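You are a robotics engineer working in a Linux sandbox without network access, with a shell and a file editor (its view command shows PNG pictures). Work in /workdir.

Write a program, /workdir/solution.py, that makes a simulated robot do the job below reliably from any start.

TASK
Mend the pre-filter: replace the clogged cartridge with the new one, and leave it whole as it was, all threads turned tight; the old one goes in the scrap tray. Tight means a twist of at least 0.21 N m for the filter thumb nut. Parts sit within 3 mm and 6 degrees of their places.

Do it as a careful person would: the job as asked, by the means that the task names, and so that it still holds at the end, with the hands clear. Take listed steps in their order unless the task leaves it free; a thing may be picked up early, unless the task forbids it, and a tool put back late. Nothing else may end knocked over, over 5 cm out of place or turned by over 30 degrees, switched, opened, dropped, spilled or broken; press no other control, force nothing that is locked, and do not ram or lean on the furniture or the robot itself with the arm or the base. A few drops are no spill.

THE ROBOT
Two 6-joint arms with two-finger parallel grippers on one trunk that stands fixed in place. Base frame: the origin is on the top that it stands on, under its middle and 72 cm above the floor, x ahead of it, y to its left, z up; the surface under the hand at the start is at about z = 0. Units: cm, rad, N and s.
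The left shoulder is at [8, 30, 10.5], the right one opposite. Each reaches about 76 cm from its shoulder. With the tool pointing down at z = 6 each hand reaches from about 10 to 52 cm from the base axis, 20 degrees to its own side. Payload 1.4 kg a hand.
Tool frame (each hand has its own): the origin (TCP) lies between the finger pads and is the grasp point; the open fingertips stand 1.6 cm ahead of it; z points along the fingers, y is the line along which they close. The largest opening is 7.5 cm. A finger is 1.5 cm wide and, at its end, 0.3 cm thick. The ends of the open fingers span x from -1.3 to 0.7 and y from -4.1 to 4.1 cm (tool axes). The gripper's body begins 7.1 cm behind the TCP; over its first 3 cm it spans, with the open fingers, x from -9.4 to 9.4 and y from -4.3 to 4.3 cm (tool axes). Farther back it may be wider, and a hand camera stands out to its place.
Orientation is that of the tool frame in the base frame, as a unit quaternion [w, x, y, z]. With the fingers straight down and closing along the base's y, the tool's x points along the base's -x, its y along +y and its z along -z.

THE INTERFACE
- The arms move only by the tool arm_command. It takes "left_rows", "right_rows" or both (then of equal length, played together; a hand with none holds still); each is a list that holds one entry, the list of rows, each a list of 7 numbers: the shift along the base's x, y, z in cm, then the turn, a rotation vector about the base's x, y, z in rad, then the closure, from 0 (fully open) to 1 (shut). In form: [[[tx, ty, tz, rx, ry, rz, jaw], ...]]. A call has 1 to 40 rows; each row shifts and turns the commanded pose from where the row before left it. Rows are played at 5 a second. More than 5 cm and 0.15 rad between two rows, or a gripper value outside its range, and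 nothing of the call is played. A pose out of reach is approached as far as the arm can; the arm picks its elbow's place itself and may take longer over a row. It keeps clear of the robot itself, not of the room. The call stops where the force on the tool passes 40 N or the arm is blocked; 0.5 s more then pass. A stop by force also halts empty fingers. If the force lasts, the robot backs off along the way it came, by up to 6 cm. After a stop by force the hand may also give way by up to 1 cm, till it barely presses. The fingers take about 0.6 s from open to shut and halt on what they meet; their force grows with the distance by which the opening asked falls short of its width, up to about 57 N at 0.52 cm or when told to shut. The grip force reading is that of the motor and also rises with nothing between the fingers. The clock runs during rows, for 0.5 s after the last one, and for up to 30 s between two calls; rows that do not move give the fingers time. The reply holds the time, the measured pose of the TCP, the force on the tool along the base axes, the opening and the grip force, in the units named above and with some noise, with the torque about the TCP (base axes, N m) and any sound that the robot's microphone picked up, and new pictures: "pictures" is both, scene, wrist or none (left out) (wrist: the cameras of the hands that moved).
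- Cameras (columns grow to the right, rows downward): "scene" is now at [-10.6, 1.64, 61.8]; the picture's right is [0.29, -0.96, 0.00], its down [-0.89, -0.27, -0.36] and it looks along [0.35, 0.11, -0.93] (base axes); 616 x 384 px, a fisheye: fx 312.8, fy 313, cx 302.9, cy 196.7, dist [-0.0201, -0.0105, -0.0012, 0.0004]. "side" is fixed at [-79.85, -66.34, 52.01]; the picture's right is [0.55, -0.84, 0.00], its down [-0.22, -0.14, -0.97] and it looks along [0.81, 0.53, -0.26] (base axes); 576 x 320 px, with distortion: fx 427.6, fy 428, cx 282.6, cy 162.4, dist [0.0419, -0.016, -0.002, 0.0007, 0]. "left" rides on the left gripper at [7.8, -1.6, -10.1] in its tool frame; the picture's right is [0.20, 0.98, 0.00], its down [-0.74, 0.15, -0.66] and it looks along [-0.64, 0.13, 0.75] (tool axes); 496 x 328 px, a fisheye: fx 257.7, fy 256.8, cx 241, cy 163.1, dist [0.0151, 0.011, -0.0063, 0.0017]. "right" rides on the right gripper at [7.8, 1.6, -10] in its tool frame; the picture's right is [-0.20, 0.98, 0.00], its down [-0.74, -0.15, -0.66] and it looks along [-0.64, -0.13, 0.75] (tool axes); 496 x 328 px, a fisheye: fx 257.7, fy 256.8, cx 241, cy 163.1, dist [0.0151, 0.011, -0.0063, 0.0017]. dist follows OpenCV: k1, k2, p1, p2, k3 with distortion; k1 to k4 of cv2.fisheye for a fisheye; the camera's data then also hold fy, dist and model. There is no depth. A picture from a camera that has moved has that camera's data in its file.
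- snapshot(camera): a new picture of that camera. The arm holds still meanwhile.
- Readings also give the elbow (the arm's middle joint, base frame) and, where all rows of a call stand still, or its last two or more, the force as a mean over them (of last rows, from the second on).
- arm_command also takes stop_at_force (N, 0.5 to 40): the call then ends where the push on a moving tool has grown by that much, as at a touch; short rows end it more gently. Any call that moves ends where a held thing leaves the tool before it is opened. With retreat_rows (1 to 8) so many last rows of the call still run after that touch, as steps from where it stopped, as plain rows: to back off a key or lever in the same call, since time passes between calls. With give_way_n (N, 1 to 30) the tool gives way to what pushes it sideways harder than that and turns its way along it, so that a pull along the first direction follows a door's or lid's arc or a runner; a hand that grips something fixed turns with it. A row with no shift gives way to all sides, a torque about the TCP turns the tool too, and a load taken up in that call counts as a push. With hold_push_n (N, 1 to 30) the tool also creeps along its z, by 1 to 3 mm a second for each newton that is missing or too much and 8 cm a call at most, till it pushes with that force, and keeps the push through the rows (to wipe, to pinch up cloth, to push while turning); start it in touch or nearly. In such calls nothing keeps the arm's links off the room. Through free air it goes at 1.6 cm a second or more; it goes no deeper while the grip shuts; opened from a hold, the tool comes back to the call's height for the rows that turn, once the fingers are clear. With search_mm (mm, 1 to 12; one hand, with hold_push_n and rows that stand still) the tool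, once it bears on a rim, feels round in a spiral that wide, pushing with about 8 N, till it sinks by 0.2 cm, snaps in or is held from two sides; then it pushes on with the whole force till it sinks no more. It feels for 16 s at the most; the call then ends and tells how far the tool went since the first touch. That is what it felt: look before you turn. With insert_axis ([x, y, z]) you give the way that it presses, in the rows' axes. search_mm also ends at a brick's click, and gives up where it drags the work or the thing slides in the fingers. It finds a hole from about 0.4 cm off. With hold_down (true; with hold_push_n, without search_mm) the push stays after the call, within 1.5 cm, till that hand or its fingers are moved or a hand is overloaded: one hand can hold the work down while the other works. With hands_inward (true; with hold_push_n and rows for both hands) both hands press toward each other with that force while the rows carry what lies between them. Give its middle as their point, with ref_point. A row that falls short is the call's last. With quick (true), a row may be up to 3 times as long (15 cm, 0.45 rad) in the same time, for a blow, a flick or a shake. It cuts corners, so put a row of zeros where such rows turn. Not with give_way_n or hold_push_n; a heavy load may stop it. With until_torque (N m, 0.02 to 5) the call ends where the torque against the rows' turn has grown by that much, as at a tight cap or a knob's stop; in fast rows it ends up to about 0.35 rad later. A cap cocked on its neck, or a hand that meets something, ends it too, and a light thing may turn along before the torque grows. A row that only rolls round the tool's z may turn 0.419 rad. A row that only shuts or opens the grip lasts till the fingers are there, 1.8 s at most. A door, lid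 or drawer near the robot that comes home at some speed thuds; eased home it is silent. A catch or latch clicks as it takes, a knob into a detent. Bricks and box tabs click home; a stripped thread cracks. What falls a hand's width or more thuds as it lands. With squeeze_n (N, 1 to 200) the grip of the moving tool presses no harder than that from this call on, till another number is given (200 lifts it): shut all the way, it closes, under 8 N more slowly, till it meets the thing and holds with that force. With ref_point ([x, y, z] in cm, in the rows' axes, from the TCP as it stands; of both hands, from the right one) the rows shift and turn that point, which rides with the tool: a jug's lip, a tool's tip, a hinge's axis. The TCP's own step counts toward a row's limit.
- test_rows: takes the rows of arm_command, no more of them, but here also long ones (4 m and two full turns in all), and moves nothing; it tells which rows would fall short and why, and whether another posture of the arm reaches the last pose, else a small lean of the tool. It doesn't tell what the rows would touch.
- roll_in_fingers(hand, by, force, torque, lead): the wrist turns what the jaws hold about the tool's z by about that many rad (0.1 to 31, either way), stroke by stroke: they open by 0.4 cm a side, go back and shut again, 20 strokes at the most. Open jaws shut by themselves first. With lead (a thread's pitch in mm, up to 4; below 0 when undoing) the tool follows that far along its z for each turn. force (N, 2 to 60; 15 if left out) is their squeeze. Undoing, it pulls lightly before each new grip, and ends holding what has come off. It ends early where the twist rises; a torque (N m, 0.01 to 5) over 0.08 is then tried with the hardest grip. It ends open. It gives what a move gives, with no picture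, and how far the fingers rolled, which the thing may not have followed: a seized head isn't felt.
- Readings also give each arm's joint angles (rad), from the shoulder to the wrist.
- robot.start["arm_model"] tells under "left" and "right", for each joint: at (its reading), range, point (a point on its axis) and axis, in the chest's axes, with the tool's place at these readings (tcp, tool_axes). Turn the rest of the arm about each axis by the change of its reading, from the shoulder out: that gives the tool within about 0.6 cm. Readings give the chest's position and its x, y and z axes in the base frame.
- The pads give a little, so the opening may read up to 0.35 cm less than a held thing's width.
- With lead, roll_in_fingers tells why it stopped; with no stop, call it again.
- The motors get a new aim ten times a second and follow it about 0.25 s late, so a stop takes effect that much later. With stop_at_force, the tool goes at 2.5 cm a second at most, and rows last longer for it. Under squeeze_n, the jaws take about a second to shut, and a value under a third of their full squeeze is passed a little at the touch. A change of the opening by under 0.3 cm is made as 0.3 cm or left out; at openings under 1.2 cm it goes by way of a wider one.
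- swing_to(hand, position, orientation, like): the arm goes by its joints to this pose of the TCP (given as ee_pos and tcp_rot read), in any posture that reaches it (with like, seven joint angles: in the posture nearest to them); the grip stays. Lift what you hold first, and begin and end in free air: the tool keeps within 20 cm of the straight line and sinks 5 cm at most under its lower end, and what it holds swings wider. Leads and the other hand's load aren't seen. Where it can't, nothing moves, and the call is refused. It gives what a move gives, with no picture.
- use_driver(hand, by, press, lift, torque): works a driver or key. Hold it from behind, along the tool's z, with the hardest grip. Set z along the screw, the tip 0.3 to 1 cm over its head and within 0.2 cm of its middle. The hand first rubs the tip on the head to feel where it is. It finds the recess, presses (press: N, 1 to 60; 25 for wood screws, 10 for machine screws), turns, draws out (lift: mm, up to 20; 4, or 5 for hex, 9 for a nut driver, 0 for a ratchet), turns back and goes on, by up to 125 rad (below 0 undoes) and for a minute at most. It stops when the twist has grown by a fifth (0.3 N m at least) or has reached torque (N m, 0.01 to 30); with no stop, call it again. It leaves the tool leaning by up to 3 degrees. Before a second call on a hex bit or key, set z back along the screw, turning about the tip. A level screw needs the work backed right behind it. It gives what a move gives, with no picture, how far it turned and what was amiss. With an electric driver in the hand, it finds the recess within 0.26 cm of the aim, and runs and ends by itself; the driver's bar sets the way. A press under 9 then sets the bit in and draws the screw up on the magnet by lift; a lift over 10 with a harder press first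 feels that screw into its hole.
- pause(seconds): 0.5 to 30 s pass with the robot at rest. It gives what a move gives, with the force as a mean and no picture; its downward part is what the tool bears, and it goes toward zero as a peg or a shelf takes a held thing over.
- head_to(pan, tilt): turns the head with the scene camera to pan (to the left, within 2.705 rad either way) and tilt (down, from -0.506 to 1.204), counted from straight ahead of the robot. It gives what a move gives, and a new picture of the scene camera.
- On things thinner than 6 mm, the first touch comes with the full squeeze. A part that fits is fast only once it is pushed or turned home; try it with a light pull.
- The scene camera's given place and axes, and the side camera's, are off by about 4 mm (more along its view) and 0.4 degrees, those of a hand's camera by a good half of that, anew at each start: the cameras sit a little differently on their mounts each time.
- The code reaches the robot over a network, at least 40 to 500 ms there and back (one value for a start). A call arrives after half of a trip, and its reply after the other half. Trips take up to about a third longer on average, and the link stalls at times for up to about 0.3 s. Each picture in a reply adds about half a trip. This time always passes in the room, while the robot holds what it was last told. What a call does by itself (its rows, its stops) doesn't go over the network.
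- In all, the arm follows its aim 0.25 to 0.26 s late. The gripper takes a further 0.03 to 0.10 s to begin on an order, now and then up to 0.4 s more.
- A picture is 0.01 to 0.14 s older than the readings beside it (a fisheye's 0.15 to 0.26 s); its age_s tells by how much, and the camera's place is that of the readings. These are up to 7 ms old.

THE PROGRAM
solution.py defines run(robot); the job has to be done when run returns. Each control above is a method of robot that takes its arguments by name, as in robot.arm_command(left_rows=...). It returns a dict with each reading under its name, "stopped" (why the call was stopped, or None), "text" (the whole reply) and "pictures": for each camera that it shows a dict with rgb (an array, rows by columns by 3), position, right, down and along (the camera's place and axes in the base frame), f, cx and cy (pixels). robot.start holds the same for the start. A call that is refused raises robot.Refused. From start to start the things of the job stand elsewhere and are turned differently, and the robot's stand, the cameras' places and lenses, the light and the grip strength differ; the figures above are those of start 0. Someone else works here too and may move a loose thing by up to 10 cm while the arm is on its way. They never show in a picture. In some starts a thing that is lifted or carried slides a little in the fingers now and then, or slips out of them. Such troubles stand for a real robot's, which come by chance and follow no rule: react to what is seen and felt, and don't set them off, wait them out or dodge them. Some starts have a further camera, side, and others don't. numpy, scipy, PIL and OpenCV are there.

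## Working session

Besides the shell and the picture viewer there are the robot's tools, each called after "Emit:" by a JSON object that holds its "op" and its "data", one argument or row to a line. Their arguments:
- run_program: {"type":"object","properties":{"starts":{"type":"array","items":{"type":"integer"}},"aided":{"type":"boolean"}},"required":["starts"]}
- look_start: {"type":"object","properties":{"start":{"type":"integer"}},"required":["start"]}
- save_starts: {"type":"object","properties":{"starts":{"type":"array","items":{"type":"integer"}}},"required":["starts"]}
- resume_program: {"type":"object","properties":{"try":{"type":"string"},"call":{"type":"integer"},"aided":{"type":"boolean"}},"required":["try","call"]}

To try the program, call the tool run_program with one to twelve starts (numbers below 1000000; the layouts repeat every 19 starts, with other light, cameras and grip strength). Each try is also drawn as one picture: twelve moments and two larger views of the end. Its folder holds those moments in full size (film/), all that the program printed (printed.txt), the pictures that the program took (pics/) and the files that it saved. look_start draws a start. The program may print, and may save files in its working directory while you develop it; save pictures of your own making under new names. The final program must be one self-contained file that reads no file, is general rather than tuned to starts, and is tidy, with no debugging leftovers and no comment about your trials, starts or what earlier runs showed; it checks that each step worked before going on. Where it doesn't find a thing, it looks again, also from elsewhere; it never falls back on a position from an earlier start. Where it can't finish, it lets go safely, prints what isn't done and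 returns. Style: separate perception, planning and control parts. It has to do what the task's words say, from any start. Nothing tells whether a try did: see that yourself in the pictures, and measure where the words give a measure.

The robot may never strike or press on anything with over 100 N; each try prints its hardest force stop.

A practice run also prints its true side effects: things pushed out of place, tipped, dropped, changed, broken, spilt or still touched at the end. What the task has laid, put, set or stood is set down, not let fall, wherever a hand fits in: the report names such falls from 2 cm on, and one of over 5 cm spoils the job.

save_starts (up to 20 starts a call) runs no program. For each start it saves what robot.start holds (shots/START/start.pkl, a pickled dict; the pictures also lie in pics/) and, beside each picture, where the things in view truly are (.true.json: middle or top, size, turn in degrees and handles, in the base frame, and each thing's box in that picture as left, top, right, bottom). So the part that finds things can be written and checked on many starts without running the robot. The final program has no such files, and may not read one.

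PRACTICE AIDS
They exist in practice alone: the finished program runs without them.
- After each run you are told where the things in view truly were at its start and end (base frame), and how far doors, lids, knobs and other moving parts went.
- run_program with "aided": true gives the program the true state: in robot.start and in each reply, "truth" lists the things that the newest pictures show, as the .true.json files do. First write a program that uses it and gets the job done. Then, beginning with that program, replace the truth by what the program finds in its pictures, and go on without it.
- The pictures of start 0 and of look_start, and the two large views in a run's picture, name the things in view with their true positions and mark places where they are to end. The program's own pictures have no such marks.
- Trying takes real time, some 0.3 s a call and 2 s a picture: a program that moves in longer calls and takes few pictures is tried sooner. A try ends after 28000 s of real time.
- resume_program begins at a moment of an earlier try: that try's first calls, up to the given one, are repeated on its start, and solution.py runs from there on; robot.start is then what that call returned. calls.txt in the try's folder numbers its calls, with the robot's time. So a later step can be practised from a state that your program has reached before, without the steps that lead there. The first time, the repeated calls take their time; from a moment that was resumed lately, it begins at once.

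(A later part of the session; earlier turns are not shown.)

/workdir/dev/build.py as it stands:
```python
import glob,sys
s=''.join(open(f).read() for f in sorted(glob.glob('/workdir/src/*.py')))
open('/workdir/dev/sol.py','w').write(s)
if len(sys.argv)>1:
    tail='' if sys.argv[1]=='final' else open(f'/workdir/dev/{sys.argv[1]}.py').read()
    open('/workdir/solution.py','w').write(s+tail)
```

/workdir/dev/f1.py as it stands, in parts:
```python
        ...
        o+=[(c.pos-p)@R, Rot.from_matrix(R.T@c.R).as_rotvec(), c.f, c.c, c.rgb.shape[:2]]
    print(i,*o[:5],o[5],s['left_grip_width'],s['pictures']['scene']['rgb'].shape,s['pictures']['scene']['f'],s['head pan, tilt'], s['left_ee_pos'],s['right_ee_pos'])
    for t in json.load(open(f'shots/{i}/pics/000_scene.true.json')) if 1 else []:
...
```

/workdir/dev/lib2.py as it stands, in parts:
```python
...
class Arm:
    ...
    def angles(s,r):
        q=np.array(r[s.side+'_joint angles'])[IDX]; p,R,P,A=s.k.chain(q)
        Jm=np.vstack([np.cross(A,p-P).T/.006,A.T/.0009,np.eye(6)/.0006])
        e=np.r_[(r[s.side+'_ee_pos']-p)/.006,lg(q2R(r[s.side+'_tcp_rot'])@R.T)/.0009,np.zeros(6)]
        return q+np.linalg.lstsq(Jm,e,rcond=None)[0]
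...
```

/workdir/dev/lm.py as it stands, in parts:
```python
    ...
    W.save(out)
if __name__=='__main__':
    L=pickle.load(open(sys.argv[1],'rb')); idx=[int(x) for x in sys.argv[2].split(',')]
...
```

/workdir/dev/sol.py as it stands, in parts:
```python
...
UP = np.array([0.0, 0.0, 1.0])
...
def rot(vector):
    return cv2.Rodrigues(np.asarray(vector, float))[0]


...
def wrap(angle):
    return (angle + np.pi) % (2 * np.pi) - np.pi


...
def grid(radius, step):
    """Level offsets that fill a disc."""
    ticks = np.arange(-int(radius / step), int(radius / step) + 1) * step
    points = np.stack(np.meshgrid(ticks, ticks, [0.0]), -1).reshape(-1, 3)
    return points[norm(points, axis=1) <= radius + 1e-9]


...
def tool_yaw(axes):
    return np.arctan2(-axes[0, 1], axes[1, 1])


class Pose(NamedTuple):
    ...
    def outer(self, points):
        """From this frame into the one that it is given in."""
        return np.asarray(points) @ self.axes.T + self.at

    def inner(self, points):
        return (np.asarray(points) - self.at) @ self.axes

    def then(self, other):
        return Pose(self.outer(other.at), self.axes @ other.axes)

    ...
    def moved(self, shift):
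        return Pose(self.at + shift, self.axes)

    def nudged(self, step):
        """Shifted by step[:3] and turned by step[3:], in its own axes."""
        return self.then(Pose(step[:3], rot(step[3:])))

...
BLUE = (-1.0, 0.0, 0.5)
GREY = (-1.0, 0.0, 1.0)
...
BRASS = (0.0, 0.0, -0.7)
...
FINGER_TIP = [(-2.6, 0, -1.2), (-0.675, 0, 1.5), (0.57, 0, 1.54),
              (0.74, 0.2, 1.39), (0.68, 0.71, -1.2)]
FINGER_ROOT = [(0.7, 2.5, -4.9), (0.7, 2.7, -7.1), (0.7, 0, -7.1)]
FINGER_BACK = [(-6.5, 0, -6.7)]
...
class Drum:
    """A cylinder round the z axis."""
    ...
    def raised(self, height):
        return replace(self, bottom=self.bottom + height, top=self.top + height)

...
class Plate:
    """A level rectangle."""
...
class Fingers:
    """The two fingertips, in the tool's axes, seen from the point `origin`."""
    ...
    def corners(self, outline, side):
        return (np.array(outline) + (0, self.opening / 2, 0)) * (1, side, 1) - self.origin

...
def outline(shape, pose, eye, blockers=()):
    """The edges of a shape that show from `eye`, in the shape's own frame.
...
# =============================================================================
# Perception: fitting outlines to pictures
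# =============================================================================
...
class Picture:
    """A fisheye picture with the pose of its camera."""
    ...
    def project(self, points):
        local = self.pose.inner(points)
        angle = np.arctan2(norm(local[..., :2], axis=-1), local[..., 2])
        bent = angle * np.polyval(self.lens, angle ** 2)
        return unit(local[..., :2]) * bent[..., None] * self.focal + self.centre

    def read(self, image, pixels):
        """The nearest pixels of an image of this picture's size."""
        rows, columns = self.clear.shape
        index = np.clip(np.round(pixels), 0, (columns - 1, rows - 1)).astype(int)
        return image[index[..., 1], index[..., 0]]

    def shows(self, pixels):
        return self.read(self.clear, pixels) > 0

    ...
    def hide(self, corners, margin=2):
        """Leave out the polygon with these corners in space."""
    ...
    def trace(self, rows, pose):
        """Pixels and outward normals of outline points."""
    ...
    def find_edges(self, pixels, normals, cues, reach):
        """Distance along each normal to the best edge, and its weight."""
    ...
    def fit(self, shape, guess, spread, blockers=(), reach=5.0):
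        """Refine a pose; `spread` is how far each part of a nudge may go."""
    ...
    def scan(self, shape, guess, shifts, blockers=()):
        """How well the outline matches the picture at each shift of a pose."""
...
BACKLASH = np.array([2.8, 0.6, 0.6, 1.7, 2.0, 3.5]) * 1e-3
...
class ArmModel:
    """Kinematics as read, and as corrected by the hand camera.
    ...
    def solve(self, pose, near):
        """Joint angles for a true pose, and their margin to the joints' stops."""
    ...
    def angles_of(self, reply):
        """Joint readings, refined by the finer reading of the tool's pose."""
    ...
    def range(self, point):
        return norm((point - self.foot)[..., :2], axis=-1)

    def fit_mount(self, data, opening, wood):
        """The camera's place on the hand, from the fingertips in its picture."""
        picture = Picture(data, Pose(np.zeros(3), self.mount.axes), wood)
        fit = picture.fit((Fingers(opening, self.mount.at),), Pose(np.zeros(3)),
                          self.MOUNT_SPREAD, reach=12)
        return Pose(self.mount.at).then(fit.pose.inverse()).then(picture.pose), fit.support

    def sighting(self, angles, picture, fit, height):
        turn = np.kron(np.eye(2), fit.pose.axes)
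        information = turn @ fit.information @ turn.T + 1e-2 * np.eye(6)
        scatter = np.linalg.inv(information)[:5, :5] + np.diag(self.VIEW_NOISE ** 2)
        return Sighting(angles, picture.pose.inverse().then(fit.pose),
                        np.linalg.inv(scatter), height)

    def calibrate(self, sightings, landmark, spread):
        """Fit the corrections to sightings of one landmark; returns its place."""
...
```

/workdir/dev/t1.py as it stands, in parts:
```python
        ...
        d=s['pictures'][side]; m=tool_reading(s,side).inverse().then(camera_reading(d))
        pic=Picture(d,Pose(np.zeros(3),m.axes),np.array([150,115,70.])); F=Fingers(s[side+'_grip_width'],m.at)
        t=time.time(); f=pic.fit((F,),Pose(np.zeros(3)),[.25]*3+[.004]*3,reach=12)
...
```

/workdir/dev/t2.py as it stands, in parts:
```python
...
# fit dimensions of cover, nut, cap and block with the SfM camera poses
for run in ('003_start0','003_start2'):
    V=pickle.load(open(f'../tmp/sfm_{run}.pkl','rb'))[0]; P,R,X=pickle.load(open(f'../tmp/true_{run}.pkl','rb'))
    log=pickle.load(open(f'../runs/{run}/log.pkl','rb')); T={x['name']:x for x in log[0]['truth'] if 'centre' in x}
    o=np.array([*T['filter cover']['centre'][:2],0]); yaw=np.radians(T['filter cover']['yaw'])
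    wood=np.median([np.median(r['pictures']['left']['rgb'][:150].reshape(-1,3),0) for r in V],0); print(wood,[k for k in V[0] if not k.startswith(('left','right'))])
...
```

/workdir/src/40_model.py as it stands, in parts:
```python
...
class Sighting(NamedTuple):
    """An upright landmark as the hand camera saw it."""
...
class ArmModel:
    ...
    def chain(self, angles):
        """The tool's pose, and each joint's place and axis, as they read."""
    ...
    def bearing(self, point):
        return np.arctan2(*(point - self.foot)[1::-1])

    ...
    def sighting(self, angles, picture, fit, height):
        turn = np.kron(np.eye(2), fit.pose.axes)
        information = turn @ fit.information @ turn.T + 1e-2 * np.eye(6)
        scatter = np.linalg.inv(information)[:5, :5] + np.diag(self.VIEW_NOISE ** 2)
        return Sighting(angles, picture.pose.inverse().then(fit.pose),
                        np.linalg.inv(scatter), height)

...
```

View /workdir/tmp/m2.png

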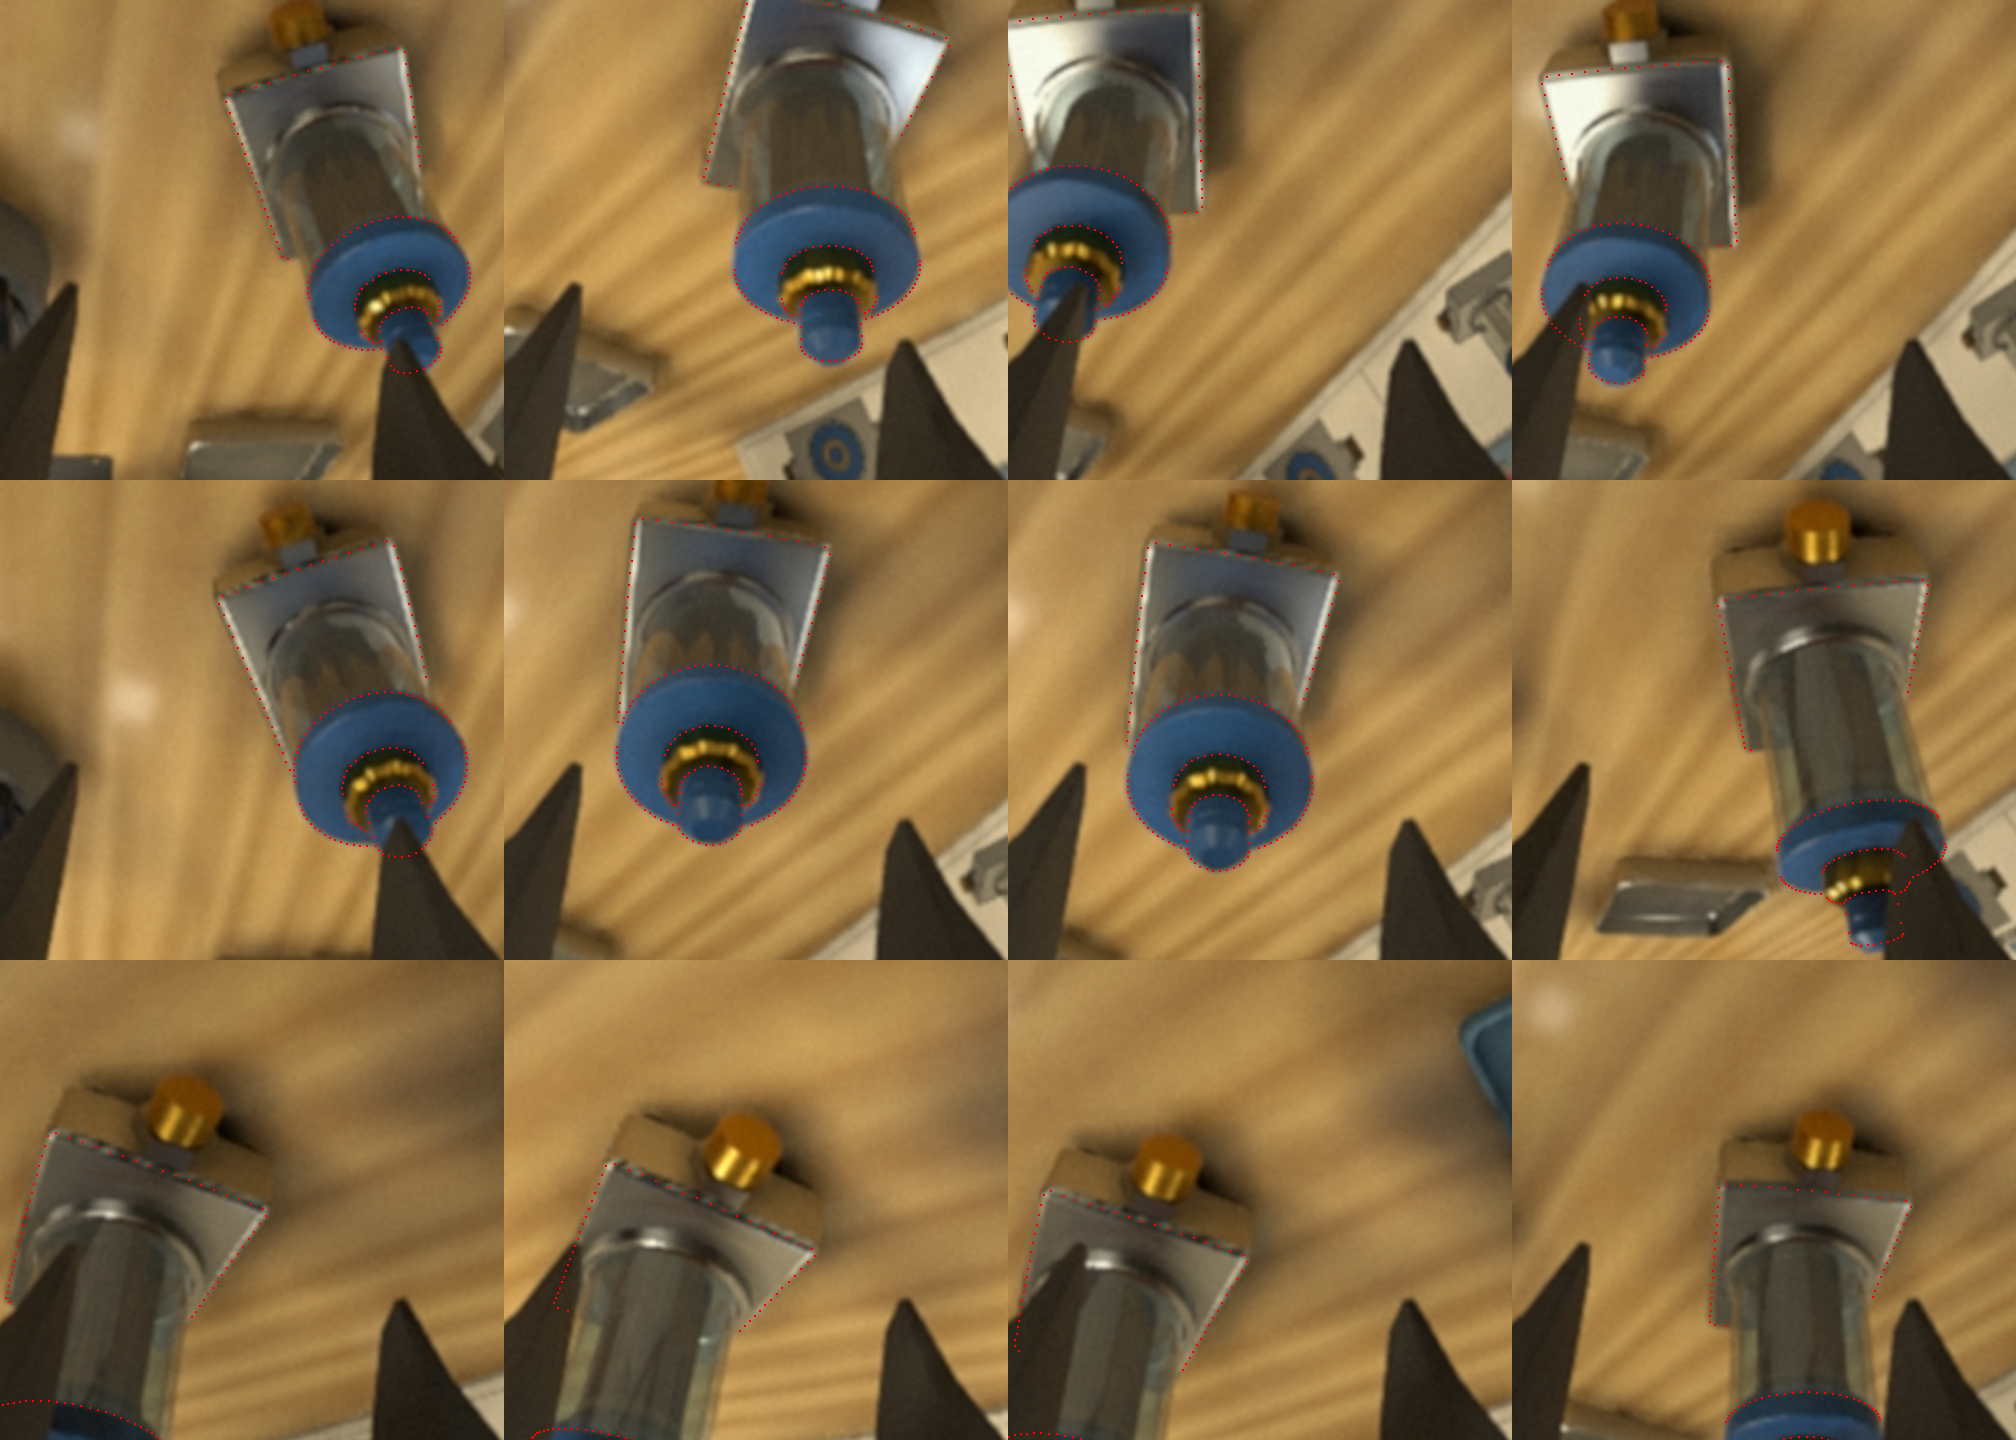

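```bash
cd /workdir/dev; cat > t3.py <<'E'
import pickle,time,sys
from sol import *; from viz import *
COV=Drum(2.85,10.22,11.11,BLUE); NUT=Drum(1.42,11.2,12.1,BRASS); CAP=Drum(.865,12.4,13.74,BLUE); BAR=Drum(2.8,3,10.2)
def mk(M,r,q,wood,side='left'):
    tool=M.pose(q); p=Picture(r['pictures'][side],tool.then(M.mount),wood); F=Fingers(r[side+'_grip_width'],np.zeros(3))
    for sg in(-1,1): p.hide(tool.outer(F.corners(FINGER_TIP+FINGER_ROOT+FINGER_BACK,sg)))
    p.hide(tool.outer([(-6,-7,-5),(-6,7,-5),(4,7,-8),(4,-7,-8)]))
    return p
def calib(run,sel=None,block=None,verbose=False):
    log=pickle.load(open(f'../runs/{run}/log.pkl','rb')); T={x['name']:x for x in log[0]['truth'] if 'centre' in x}
    o=np.array([*T['filter cover']['centre'][:2],0]); yaw=np.radians(T['filter cover']['yaw'])
    M=ArmModel(log[0],'left'); V=[]; q=M.angles_of(log[0]); b=np.zeros(6)
    for r in log[1:]:
        if 'left_ee_pos' not in r: continue
        q1=M.angles_of(r); b=np.clip(b+q1-q,-BACKLASH,BACKLASH); q=q1
        if 'left' in (r.get('pictures') or {}): V.append((r,q-b))
    wood=np.median([np.median(r['pictures']['left']['rgb'][:150].reshape(-1,3),0) for r,q in V],0)
    ms=[M.fit_mount(r['pictures']['left'],r['left_grip_width'],wood) for r,q in V]
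    at=np.array([m.at for m,s in ms]); print('mount',np.median(at,0),at.std(0))
    M.mount=Pose(np.median(at,0),Rotation.from_matrix([m.axes for m,s in ms]).mean().as_matrix())
    S=[]; lm=o.copy(); shape=(COV,NUT,CAP,BAR)+((block,) if block else ()); pics=[]
    for i in (sel or range(len(V))):
        r,q=V[i]; p=mk(M,r,q,wood); g=Pose(lm,rot(yaw*UP)); 
        sh=grid(3 if len(S)<3 else 1,.15); sc=p.scan((COV,NUT,CAP),g,sh); g=g.moved(sh[sc.argmax()])
        u=[1,1,1,.04,.04,.04]; piv=Pose(10.5*UP); sh_=tuple(s.raised(-10.5) if isinstance(s,Drum) else replace(s,top=s.top-10.5) for s in shape)
        f=p.fit(sh_[:4],g.then(piv),u)
        if block: f=p.fit(sh_,f.pose,u)
        if f.support>.6 and f.count>60:
            S.append(M.sighting(q,p,f,10.5)); pics.append((p,f))
            if verbose: print(i,round(sc.max(),2),round(f.support,2),f.count,f.pose.at-lm,np.degrees(f.pose.tilt).round(2),np.sqrt(np.diag(np.linalg.inv(S[-1].weight)))*[10,10,10,57,57])
            lm=M.calibrate(S,o,.5)
    E=[]
    for s in S:
        p=M.pose(s.angles).then(M.mount).then(s.pose); E.append(np.r_[(p.at-lm-10.5*UP)*10,np.degrees(p.axes[:2,2])])
    print(run,len(S),M.errors[:3],np.degrees(M.errors[3:]),lm,'res',np.sqrt((np.array(E)**2).mean(0)))
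    return M,wood,lm,yaw,V,pics
if __name__=='__main__':
    for run in('003_start0','003_start2','003_start17'):
        calib(run,verbose=run=='003_start0')
        d=np.array([9.6,7.3,2.87])
        for it in range(4):
            M,wood,lm,yaw,V,pics=calib(run,block=Plate(*d,GREY)); A=[];B=[]
            for p,f in pics:
                pose=f.pose.then(Pose(-10.5*UP)); rows=outline((Plate(*d,GREY),),pose,p.pose.at,[((COV,BAR),pose)]); rows=rows[p.shows(p.project(pose.outer(rows[:,0])))]
                if len(rows)<5: continue
                px,n=p.trace(rows,pose); off,w=p.find_edges(px,n,rows[:,3],3); out=rows[:,2]
                def sl(v): return ((p.project(pose.outer(rows[:,0]+1e-3*v))-px)*n).sum(1)/1e-3
                A.append(np.c_[sl(out)/2*(abs(out[:,0])>.5),sl(out)/2*(abs(out[:,1])>.5),sl(UP)]); B.append(np.c_[off,w])
            A=np.vstack(A);B=np.vstack(B); w=B[:,1]/(1+B[:,0]**2)**2; d=d+1.5*np.linalg.solve(A.T@(w[:,None]*A),A.T@(w*B[:,0])); print(d,np.median(abs(B[:,0])))
E
python t3.py
```

```text
mount [  7.96  -1.47 -10.33] [0.   0.   0.01]
0 0.72 0.91 108 [ 0.63 -1.91 11.15] 2.92 [ 0.52  0.79  0.98 23.38 16.13]
1 0.74 0.95 77 [-0.33 -0.37 10.83] 0.8 [0.65 1.09 1.01 7.77 1.49]
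2 0.73 0.91 123 [-0.27  0.17 10.3 ] 0.19 [0.5  0.62 0.83 0.65 1.85]
3 0.75 0.93 124 [-0.09  0.07 10.61] 0.28 [0.6  0.67 0.69 2.54 0.49]
4 0.73 0.93 100 [-0.03  0.15 10.51] 0.55 [0.62 0.85 0.88 1.51 5.18]
5 0.74 0.93 100 [ 0.03  0.03 10.49] 0.57 [0.41 0.82 0.83 3.11 4.56]
6 0.76 0.95 101 [-0.06 -0.01 10.48] 0.45 [0.51 0.82 0.8  3.74 2.03]
7 0.76 0.91 122 [-0.12 -0.   10.52] 0.06 [0.55 0.59 0.81 0.49 0.56]
8 0.75 0.94 99 [ 0.02  0.05 10.45] 0.22 [0.43 0.89 0.83 0.74 2.08]
9 0.73 0.9 126 [-0.14  0.02 10.52] 0.21 [0.63 0.48 0.86 1.38 1.37]
10 0.74 0.88 116 [-0.03 -0.03 10.54] 0.05 [0.51 0.65 0.89 0.58 0.47]
11 0.76 0.96 111 [-0.12  0.09 10.46] 0.39 [0.45 0.87 0.83 0.56 3.74]
12 0.73 0.92 80 [ 0.    0.11 10.53] 0.35 [0.53 0.89 1.06 0.78 3.5 ]
13 0.72 0.92 114 [ 0.05  0.02 10.51] 0.18 [0.42 0.78 0.85 1.61 0.46]
14 0.76 0.95 119 [-0.03 -0.05 10.55] 0.12 [0.43 0.79 0.74 0.82 0.94]
15 0.71 0.89 128 [ 0.08 -0.05 10.48] 0.34 [0.47 0.64 0.81 1.57 2.88]
16 0.74 0.91 123 [ 0.04 -0.02 10.48] 0.11 [0.48 0.67 0.81 0.98 0.53]
17 0.74 0.92 123 [ 0.03 -0.02 10.46] 0.18 [0.47 0.66 0.81 1.49 1.21]
18 0.73 0.9 123 [ 0.02  0.   10.47] 0.06 [0.48 0.66 0.82 0.55 0.63]
19 0.76 0.9 122 [ 0.01  0.01 10.47] 0.09 [0.48 0.66 0.83 1.11 0.42]
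20 0.74 0.91 127 [-0.02  0.1  10.51] 0.28 [0.47 0.64 0.79 0.85 2.66]
21 0.73 0.9 127 [ 0.05 -0.05 10.51] 0.11 [0.47 0.65 0.8  1.13 0.64]
22 0.73 0.88 126 [ 0.01 -0.   10.51] 0.1 [0.47 0.65 0.8  0.83 0.85]
23 0.76 0.94 110 [ 0.07 -0.   10.46] 0.23 [0.53 0.85 0.86 0.68 2.19]
24 0.64 0.86 62 [ 0.09 -0.19 10.51] 0.63 [0.58 1.15 0.75 4.19 4.78]
25 0.64 0.68 70 [ 0.2  -0.22 10.54] 0.53 [1.08 2.65 1.21 0.68 5.49]
27 0.66 0.78 87 [ 0.01 -0.04 10.57] 0.42 [0.6  1.2  0.7  4.08 0.79]
31 0.69 0.8 90 [ 0.14 -0.13 10.45] 0.55 [0.82 1.36 0.73 2.81 4.63]
32 0.74 0.94 109 [-0.09  0.18 10.45] 0.24 [0.54 0.88 0.84 0.53 2.38]
003_start0 29 [ 1.18  0.47 -0.91] [ 0.33 -1.29  0.43 -0.12 -1.04  3.76 -2.68  0.56] [13.8   8.38  0.  ] res [0.7  0.77 0.33 0.21 0.25]
mount [  7.96  -1.47 -10.33] [0.   0.   0.01]
003_start0 33 [ 1.03  0.19 -1.06] [-0.62 -0.9   0.75  0.36 -0.99  3.86 -2.6   0.63] [13.84  8.45  0.  ] res [0.62 0.67 0.38 0.21 0.32]
[9.66 7.27 2.86] 0.21140215783044922
mount [  7.96  -1.47 -10.33] [0.   0.   0.01]
003_start0 33 [ 1.02  0.2  -1.02] [-0.62 -0.93  0.77  0.27 -0.87  3.77 -2.6   0.64] [13.84  8.45  0.  ] res [0.61 0.64 0.35 0.18 0.27]
[9.67 7.26 2.85] 0.163226670659973
mount [  7.96  -1.47 -10.33] [0.   0.   0.01]
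003_start0 33 [ 1.02  0.2  -1.01] [-0.61 -0.94  0.78  0.26 -0.85  3.76 -2.6   0.63] [13.85  8.45  0.  ] res [0.61 0.64 0.35 0.18 0.26]
[9.67 7.26 2.85] 0.161338444280494
mount [  7.96  -1.47 -10.33] [0.   0.   0.01]
003_start0 33 [ 1.02  0.21 -1.  ] [-0.6  -0.94  0.78  0.26 -0.85  3.75 -2.6   0.63] [13.85  8.45  0.  ] res [0.61 0.64 0.35 0.18 0.26]
[9.67 7.26 2.84] 0.15981675716349839
mount [  8.2   -1.54 -10.19] [0.   0.   0.01]
003_start2 32 [ 0.16  0.01 -0.15] [ 0.56 -1.11  0.29 -0.2   0.31  0.29  1.05  0.34] [17.16  9.6   0.  ] res [1.13 1.26 0.44 0.31 0.24]
mount [  8.2   -1.54 -10.19] [0.   0.   0.01]
003_start2 33 [ 0.22 -0.18 -0.24] [-0.27 -1.36  0.41  0.53  0.34  0.37  0.96  0.25] [17.15  9.65  0.  ] res [0.6  0.83 0.44 0.25 0.57]
[9.6  7.32 2.87] 0.19620218728478744
mount [  8.2   -1.54 -10.19] [0.   0.   0.01]
003_start2 33 [ 0.23 -0.11 -0.02] [-0.15 -1.29  0.27  0.42  0.77 -0.04  0.95  0.18] [17.14  9.63  0.  ] res [0.64 0.84 0.44 0.24 0.56]
[9.6  7.33 2.87] 0.17416244557496485
mount [  8.2   -1.54 -10.19] [0.   0.   0.01]
003_start2 33 [ 0.21 -0.15 -0.19] [-0.18 -1.31  0.4   0.5   0.34  0.37  0.94  0.22] [17.15  9.64  0.  ] res [0.61 0.82 0.45 0.26 0.61]
[9.6  7.33 2.86] 0.17367278579314732
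mount [  8.2   -1.54 -10.19] [0.   0.   0.01]
003_start2 33 [ 0.21 -0.15 -0.18] [-0.17 -1.3   0.4   0.5   0.35  0.35  0.94  0.22] [17.15  9.64  0.  ] res [0.61 0.82 0.44 0.25 0.61]
[9.6  7.34 2.85] 0.17058342340579175
mount [ 7.6  -1.67 -9.65] [0.   0.   0.01]
003_start17 27 [ 1.54  0.36 -0.06] [ 0.72 -0.9   1.4  -0.28  1.3   5.15 -1.21  0.26] [18.31  2.61  0.  ] res [0.69 0.94 0.37 0.23 0.25]
mount [ 7.6  -1.67 -9.65] [0.   0.   0.01]
003_start17 31 [ 1.32  0.08 -0.73] [-0.16 -0.47  1.65  0.43 -0.21  6.64 -0.91  0.81] [18.37  2.68  0.  ] res [0.81 1.17 0.6  0.3  0.55]
[9.61 7.3  2.87] 0.16001413242884302
mount [ 7.6  -1.67 -9.65] [0.   0.   0.01]
003_start17 31 [ 1.31  0.08 -0.72] [-0.14 -0.46  1.66  0.41 -0.21  6.64 -0.91  0.8 ] [18.37  2.68  0.  ] res [0.82 1.18 0.6  0.3  0.56]
[9.63 7.3  2.87] 0.15889090590098653
mount [ 7.6  -1.67 -9.65] [0.   0.   0.01]
003_start17 31 [ 1.31  0.08 -0.71] [-0.13 -0.45  1.65  0.41 -0.2   6.64 -0.9   0.8 ] [18.37  2.68  0.  ] res [0.82 1.19 0.6  0.3  0.57]
[9.64 7.3  2.88] 0.16414847171751068
mount [ 7.6  -1.67 -9.65] [0.   0.   0.01]
003_start17 31 [ 1.31  0.08 -0.7 ] [-0.11 -0.43  1.64  0.4  -0.19  6.62 -0.89  0.81] [18.37  2.68  0.  ] res [0.83 1.2  0.6  0.3  0.58]
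[9.66 7.3  2.88] 0.16657450546162172
```

```bash
cd /workdir; python - <<'E'
s=open('src/40_model.py').read()
a=s.index("        turn = np.kron(np.eye(2), fit.pose.axes)"); b=s.index("        return Sighting(angles")
s=s[:a]+"""        turn = np.kron(np.eye(2), fit.pose.axes)[:5, :5]
        scatter = np.linalg.inv(fit.information + 1e-2 * np.eye(6))[:5, :5]
        scatter = turn @ scatter @ turn.T + np.diag(self.VIEW_NOISE ** 2)
"""+s[b:]
open('src/40_model.py','w').write(s)
E
python dev/build.py; cd dev; cat > t4.py <<'E'
from t3 import *
from scipy.optimize import least_squares
for run in('003_start0','003_start2','003_start17'):
    M,wood,lm,yaw,V,pics=calib(run,block=Plate(9.63,7.3,2.87,GREY))
    S=[]
    qs={}
    for p,f in pics:
        for r,q in V:
            if np.allclose(r['pictures']['left']['rgb'][:3,:3]/wood,p.rgb[:3,:3],atol=1e-4): S.append(M.sighting(q,p,f,10.5)); break
    m0=M.mount; piv=m0.inner([0,0,1.5])
    def res(x,raw=False):
        M.errors=x[:11]; mount=m0.then(Pose(piv)).nudged(x[13:19]).then(Pose(-piv)); out=[]
        for s in S:
            q=s.angles.copy()
            if len(x)>19:
                t,P,A=M.chain(q); com=t.at-8*t.axes[:,2]; tau=np.einsum('ij,ij->i',np.cross(com-P,-UP),A); q[1:]+=x[19:24]*(tau[1:]-tau0[1:])/10
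            p=M.pose(q).then(mount).then(s.pose); e=np.r_[p.at-[*x[11:13],10.5],np.cross(p.axes[:,2],UP)[:2]*-1]
            out.append(e*[10,10,10,57.3,57.3] if raw else np.linalg.cholesky(s.weight).T@e)
        if raw: return np.array(out)
        return np.r_[np.concatenate(out),x[:11]/M.SPREAD,(x[11:13]-lm[:2])/.5,x[13:19]/sm,x[19:]/.03]
    t,P,A=M.chain(S[16].angles); com=t.at-8*t.axes[:,2]; tau0=np.einsum('ij,ij->i',np.cross(com-P,-UP),A)
    e0=M.errors.copy()
    for sm,n in (([1e-4]*6,0),([.02]*3+[.004]*3,0),([.2]*3+[.004]*3,0),([.02]*3+[.004]*3,5)):
        f=least_squares(res,np.r_[e0,lm[:2],np.zeros(6+n)],loss='soft_l1',f_scale=2); E=res(f.x,True); print(round(f.cost),np.sqrt((E**2).mean(0)),f.x[13:16],np.degrees(f.x[16:]))
        if n==0 and sm[0]==.02:
            for s,e in zip(S,E): 
                t=M.pose(s.angles); print('   ',e,t.at-lm,round(wrap(tool_yaw(t.axes)-M.bearing(lm)),2),round(np.pi-t.tilt,2)) if run!='003_start2' else 0
E
python t4.py
```

```text
mount [  7.96  -1.47 -10.33] [0.   0.   0.01]
003_start0 33 [ 1.02  0.2  -1.03] [-0.62 -0.91  0.75  0.31 -0.92  3.81 -2.6   0.63] [13.84  8.45  0.  ] res [0.62 0.65 0.36 0.2  0.31]
113 [0.62 0.65 0.37 0.31 0.21] [-0.  0.  0.] [-0.  0.  0.]
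108 [0.6  0.66 0.36 0.3  0.19] [-0.01  0.03  0.02] [-0.3  -0.    0.07]
    [ 1.   -1.18 -0.03 -0.25 -0.25] [-0.63  3.39 21.22] 0.04 0.26
    [-0.14 -0.02  0.3   0.13  0.03] [-6.34  5.46 16.86] -0.46 0.21
    [-0.09 -0.36 -0.19 -0.27 -0.14] [ 2.01  6.07 17.73] 0.76 0.23
    [ 0.66 -0.37  0.38 -0.21 -0.15] [-3.89  2.6  16.35] 0.05 0.32
    [-0.28  0.85  0.45  0.22  0.21] [-5.3   6.03 16.75] -0.12 0.09
    [ 0.46 -0.05 -0.01 -0.18 -0.12] [ 3.26  4.63 17.  ] -0.14 0.22
    [-0.41 -0.57 -0.15 -0.02  0.02] [ 0.27  6.42 17.47] 0.26 0.29
    [-0.53 -0.39  0.1  -0.26  0.1 ] [-2.02  2.28 17.72] 0.28 0.18
    [ 0.16  0.1  -0.49  0.11 -0.07] [ 1.9   6.38 17.26] -0.19 0.22
    [-1.17  0.07  0.07 -0.04  0.73] [-2.98  2.52 16.89] 0.72 0.04
    [-0.41 -0.53  0.07 -0.25 -0.08] [ 1.19  5.42 16.87] 0.61 0.12
    [-1.52  0.69 -0.24  0.33 -0.06] [-1.38  6.61 16.75] -0.23 0.14
    [-0.06  0.6   0.05  0.24  0.04] [-5.15  4.33 16.89] -0.52 0.04
    [ 0.36 -0.19 -0.28  0.06  0.05] [-2.26  4.57 17.91] -0.63 0.14
    [-0.22 -0.98 -0.03 -0.02  0.11] [-0.9   3.67 17.85] -0.38 0.36
    [ 0.66 -0.54 -0.12 -0.36 -0.13] [-0.74  3.06 16.77] 0.01 0.07
    [ 0.29 -0.35 -0.23 -0.14 -0.05] [-1.13  4.21 16.43] 0.02 0.04
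    [ 0.18 -0.16 -0.25 -0.01 -0.01] [-0.74  4.04 16.64] 0.03 0.06
    [ 0.12 -0.12 -0.23 -0.15 -0.12] [-1.08  3.9  16.65] 0.03 0.06
    [ 0.13 -0.22 -0.5  -0.27 -0.13] [-0.97  3.69 17.03] 0.03 0.07
    [-0.2   0.82 -0.01  0.23  0.18] [-0.97  3.72 16.36] 0.03 0.06
    [ 0.44 -0.61 -0.03 -0.19 -0.1 ] [-1.03  3.8  16.41] 0.01 0.06
    [ 0.16 -0.19 -0.08 -0.24 -0.08] [-0.79  3.92 16.4 ] 0.05 0.06
    [ 0.33  0.14 -0.02  0.44  0.31] [-2.25  7.36 16.76] 0.04 0.08
    [ 0.1  -0.55  0.07  0.13  0.02] [-2.45  8.61 10.93] -0.05 0.09
    [ 1.12  1.12  1.3   0.07 -0.15] [-5.75  7.1  12.88] -0.25 0.42
    [-1.24  0.59  0.04  0.05 -0.03] [-1.34  8.39  9.75] 0.28 0.26
    [-0.13  0.3   0.7   0.16  0.18] [-4.78  7.5  11.89] -0.28 0.22
    [ 0.03 -0.68 -0.24  0.57  0.12] [-3.1   8.52  8.91] 0.28 0.35
    [-0.64  0.88 -0.41  0.66  0.28] [-1.84  9.75 11.54] 0.26 0.4
    [ 0.67 -0.46 -0.74  0.88 -0.01] [-1.65 10.1   9.88] 0.24 0.18
    [0.44 0.71 0.2  0.31 0.27] [-6.08  9.26 12.06] -0.06 0.26
    [-0.92  1.92 -0.2   0.26  0.11] [-2.67  8.   16.08] 0.04 0.06
102 [0.59 0.63 0.38 0.3  0.19] [-0.07  0.14  0.02] [-0.27  0.06  0.05]
82 [0.61 0.59 0.35 0.2  0.16] [-0.01 -0.01 -0.01] [ 0.28  0.09  0.18  0.71  0.04  0.29  1.57 -1.23]
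mount [  8.2   -1.54 -10.19] [0.   0.   0.01]
003_start2 33 [ 0.21 -0.14 -0.03] [-0.2  -1.27  0.29  0.47  0.74  0.01  1.01  0.21] [17.15  9.64  0.  ] res [0.65 0.88 0.46 0.29 0.63]
168 [0.65 0.88 0.48 0.63 0.28] [0. 0. 0.] [-0.  0.  0.]
155 [0.62 0.9  0.53 0.56 0.28] [-0.    0.03 -0.  ] [-0.57  0.28  0.19]
147 [0.61 0.85 0.46 0.56 0.28] [-0.    0.28 -0.2 ] [-0.53  0.27  0.22]
142 [0.6  0.85 0.46 0.55 0.27] [ 0.   -0.01 -0.01] [-0.15  0.37  0.28  0.24 -0.07  0.58  0.96  0.59]
mount [ 7.6  -1.67 -9.65] [0.   0.   0.01]
003_start17 31 [ 1.31  0.09 -0.69] [-0.11 -0.44  1.65  0.4  -0.17  6.61 -0.9   0.81] [18.37  2.68  0.  ] res [0.82 1.19 0.6  0.3  0.57]
180 [0.82 1.19 0.62 0.57 0.29] [-0.  0.  0.] [-0. -0. -0.]
172 [0.78 1.17 0.62 0.56 0.28] [-0.01  0.04  0.  ] [-0.36 -0.18 -0.05]
    [-0.14  0.05  0.02  0.53  0.18] [ 2.3   7.34 17.5 ] 0.77 0.16
    [ 0.44 -0.64  0.33  0.26  0.08] [-3.09  3.55 15.8 ] 0.07 0.25
    [ 0.06 -0.22  0.4   0.27  0.34] [-4.8   6.88 16.73] -0.1 0.03
    [-0.21 -0.11 -0.4  -0.38 -0.2 ] [ 3.48  6.24 16.8 ] -0.13 0.14
    [ 0.23 -1.04 -0.56 -0.33 -0.18] [-0.12  8.35 17.14] 0.28 0.18
    [-0.32 -0.09 -0.3   0.11  0.21] [-1.37  3.66 17.73] 0.29 0.1
    [-0.32 -0.5  -0.85  0.11 -0.17] [ 1.88  7.86 16.82] -0.18 0.14
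    [-1.17 -0.44  0.07 -1.39  0.06] [-2.56  3.75 16.92] 0.73 0.08
    [-1.21 -0.28  0.28 -0.45 -0.11] [ 1.09  7.01 16.48] 0.62 0.04
    [-0.21 -0.58  0.08 -0.06 -0.03] [-1.23  8.09 16.6 ] -0.22 0.05
    [-0.02  1.1   0.23  0.19  0.25] [-4.42  5.33 17.13] -0.51 0.03
    [ 0.05  0.22 -0.3  -0.15 -0.01] [-1.71  5.62 17.84] -0.63 0.06
    [ 0.42 -2.3   0.18 -0.76 -0.25] [-0.33  4.76 17.17] -0.37 0.29
    [ 0.18 -0.32 -0.16 -0.4  -0.08] [-0.46  4.68 16.54] 0.02 0.03
    [-0.51 -0.02 -0.11 -0.15  0.05] [-0.71  5.39 16.61] 0.03 0.03
    [-0.07 -0.24 -0.27 -0.02  0.02] [-0.28  5.24 16.61] 0.04 0.02
    [-0.02  0.18 -0.31 -0.1   0.04] [-0.76  4.98 16.61] 0.04 0.02
    [-0.19  0.08 -0.33 -0.01  0.09] [-0.74  4.95 17.06] 0.04 0.02
    [-0.45  0.82  0.31  0.43  0.12] [-0.79  5.06 16.36] 0.04 0.03
    [-0.02  0.08 -0.24  0.1   0.06] [-0.74  5.06 16.41] 0.01 0.03
    [ 0.11 -0.09 -0.18 -0.17  0.04] [-0.42  5.23 16.44] 0.06 0.03
    [ 1.61 -0.29 -0.59 -0.48  0.05] [-2.29  8.71 16.76] 0.05 0.02
    [0.46 0.37 0.54 1.13 0.36] [-2.64  9.82 10.75] -0.04 0.01
    [ 0.65  0.89  1.73  0.51 -0.28] [-5.24  7.76 12.5 ] -0.25 0.36
    [-1.61  1.54  0.77  0.88 -0.67] [-1.68  9.9   8.91] 0.29 0.17
    [0.46 0.11 0.8  0.53 0.04] [-4.49  8.71 11.41] -0.27 0.13
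    [ 1.77 -3.25 -0.98 -0.96 -0.69] [-3.27  9.55  8.29] 0.3 0.26
    [ 1.26 -2.15 -1.31 -0.97 -0.21] [-2.23 10.79 10.94] 0.29 0.31
    [-2.03  2.93  1.14  0.44 -0.79] [-2.1  11.39  9.84] 0.28 0.09
    [-0.07  0.89  0.81  0.58  0.12] [-5.97  9.55 12.47] -0.03 0.21
    [ 0.1   2.15 -0.16  0.75  0.28] [-2.8   9.21 16.36] 0.05 0.02
161 [0.74 1.07 0.61 0.56 0.28] [-0.07  0.3  -0.18] [-0.27 -0.09 -0.08]
156 [0.73 1.08 0.63 0.57 0.25] [-0.01 -0.   -0.01] [ 0.02 -0.08  0.01 -0.05  0.2   0.18  0.93  0.08]
```

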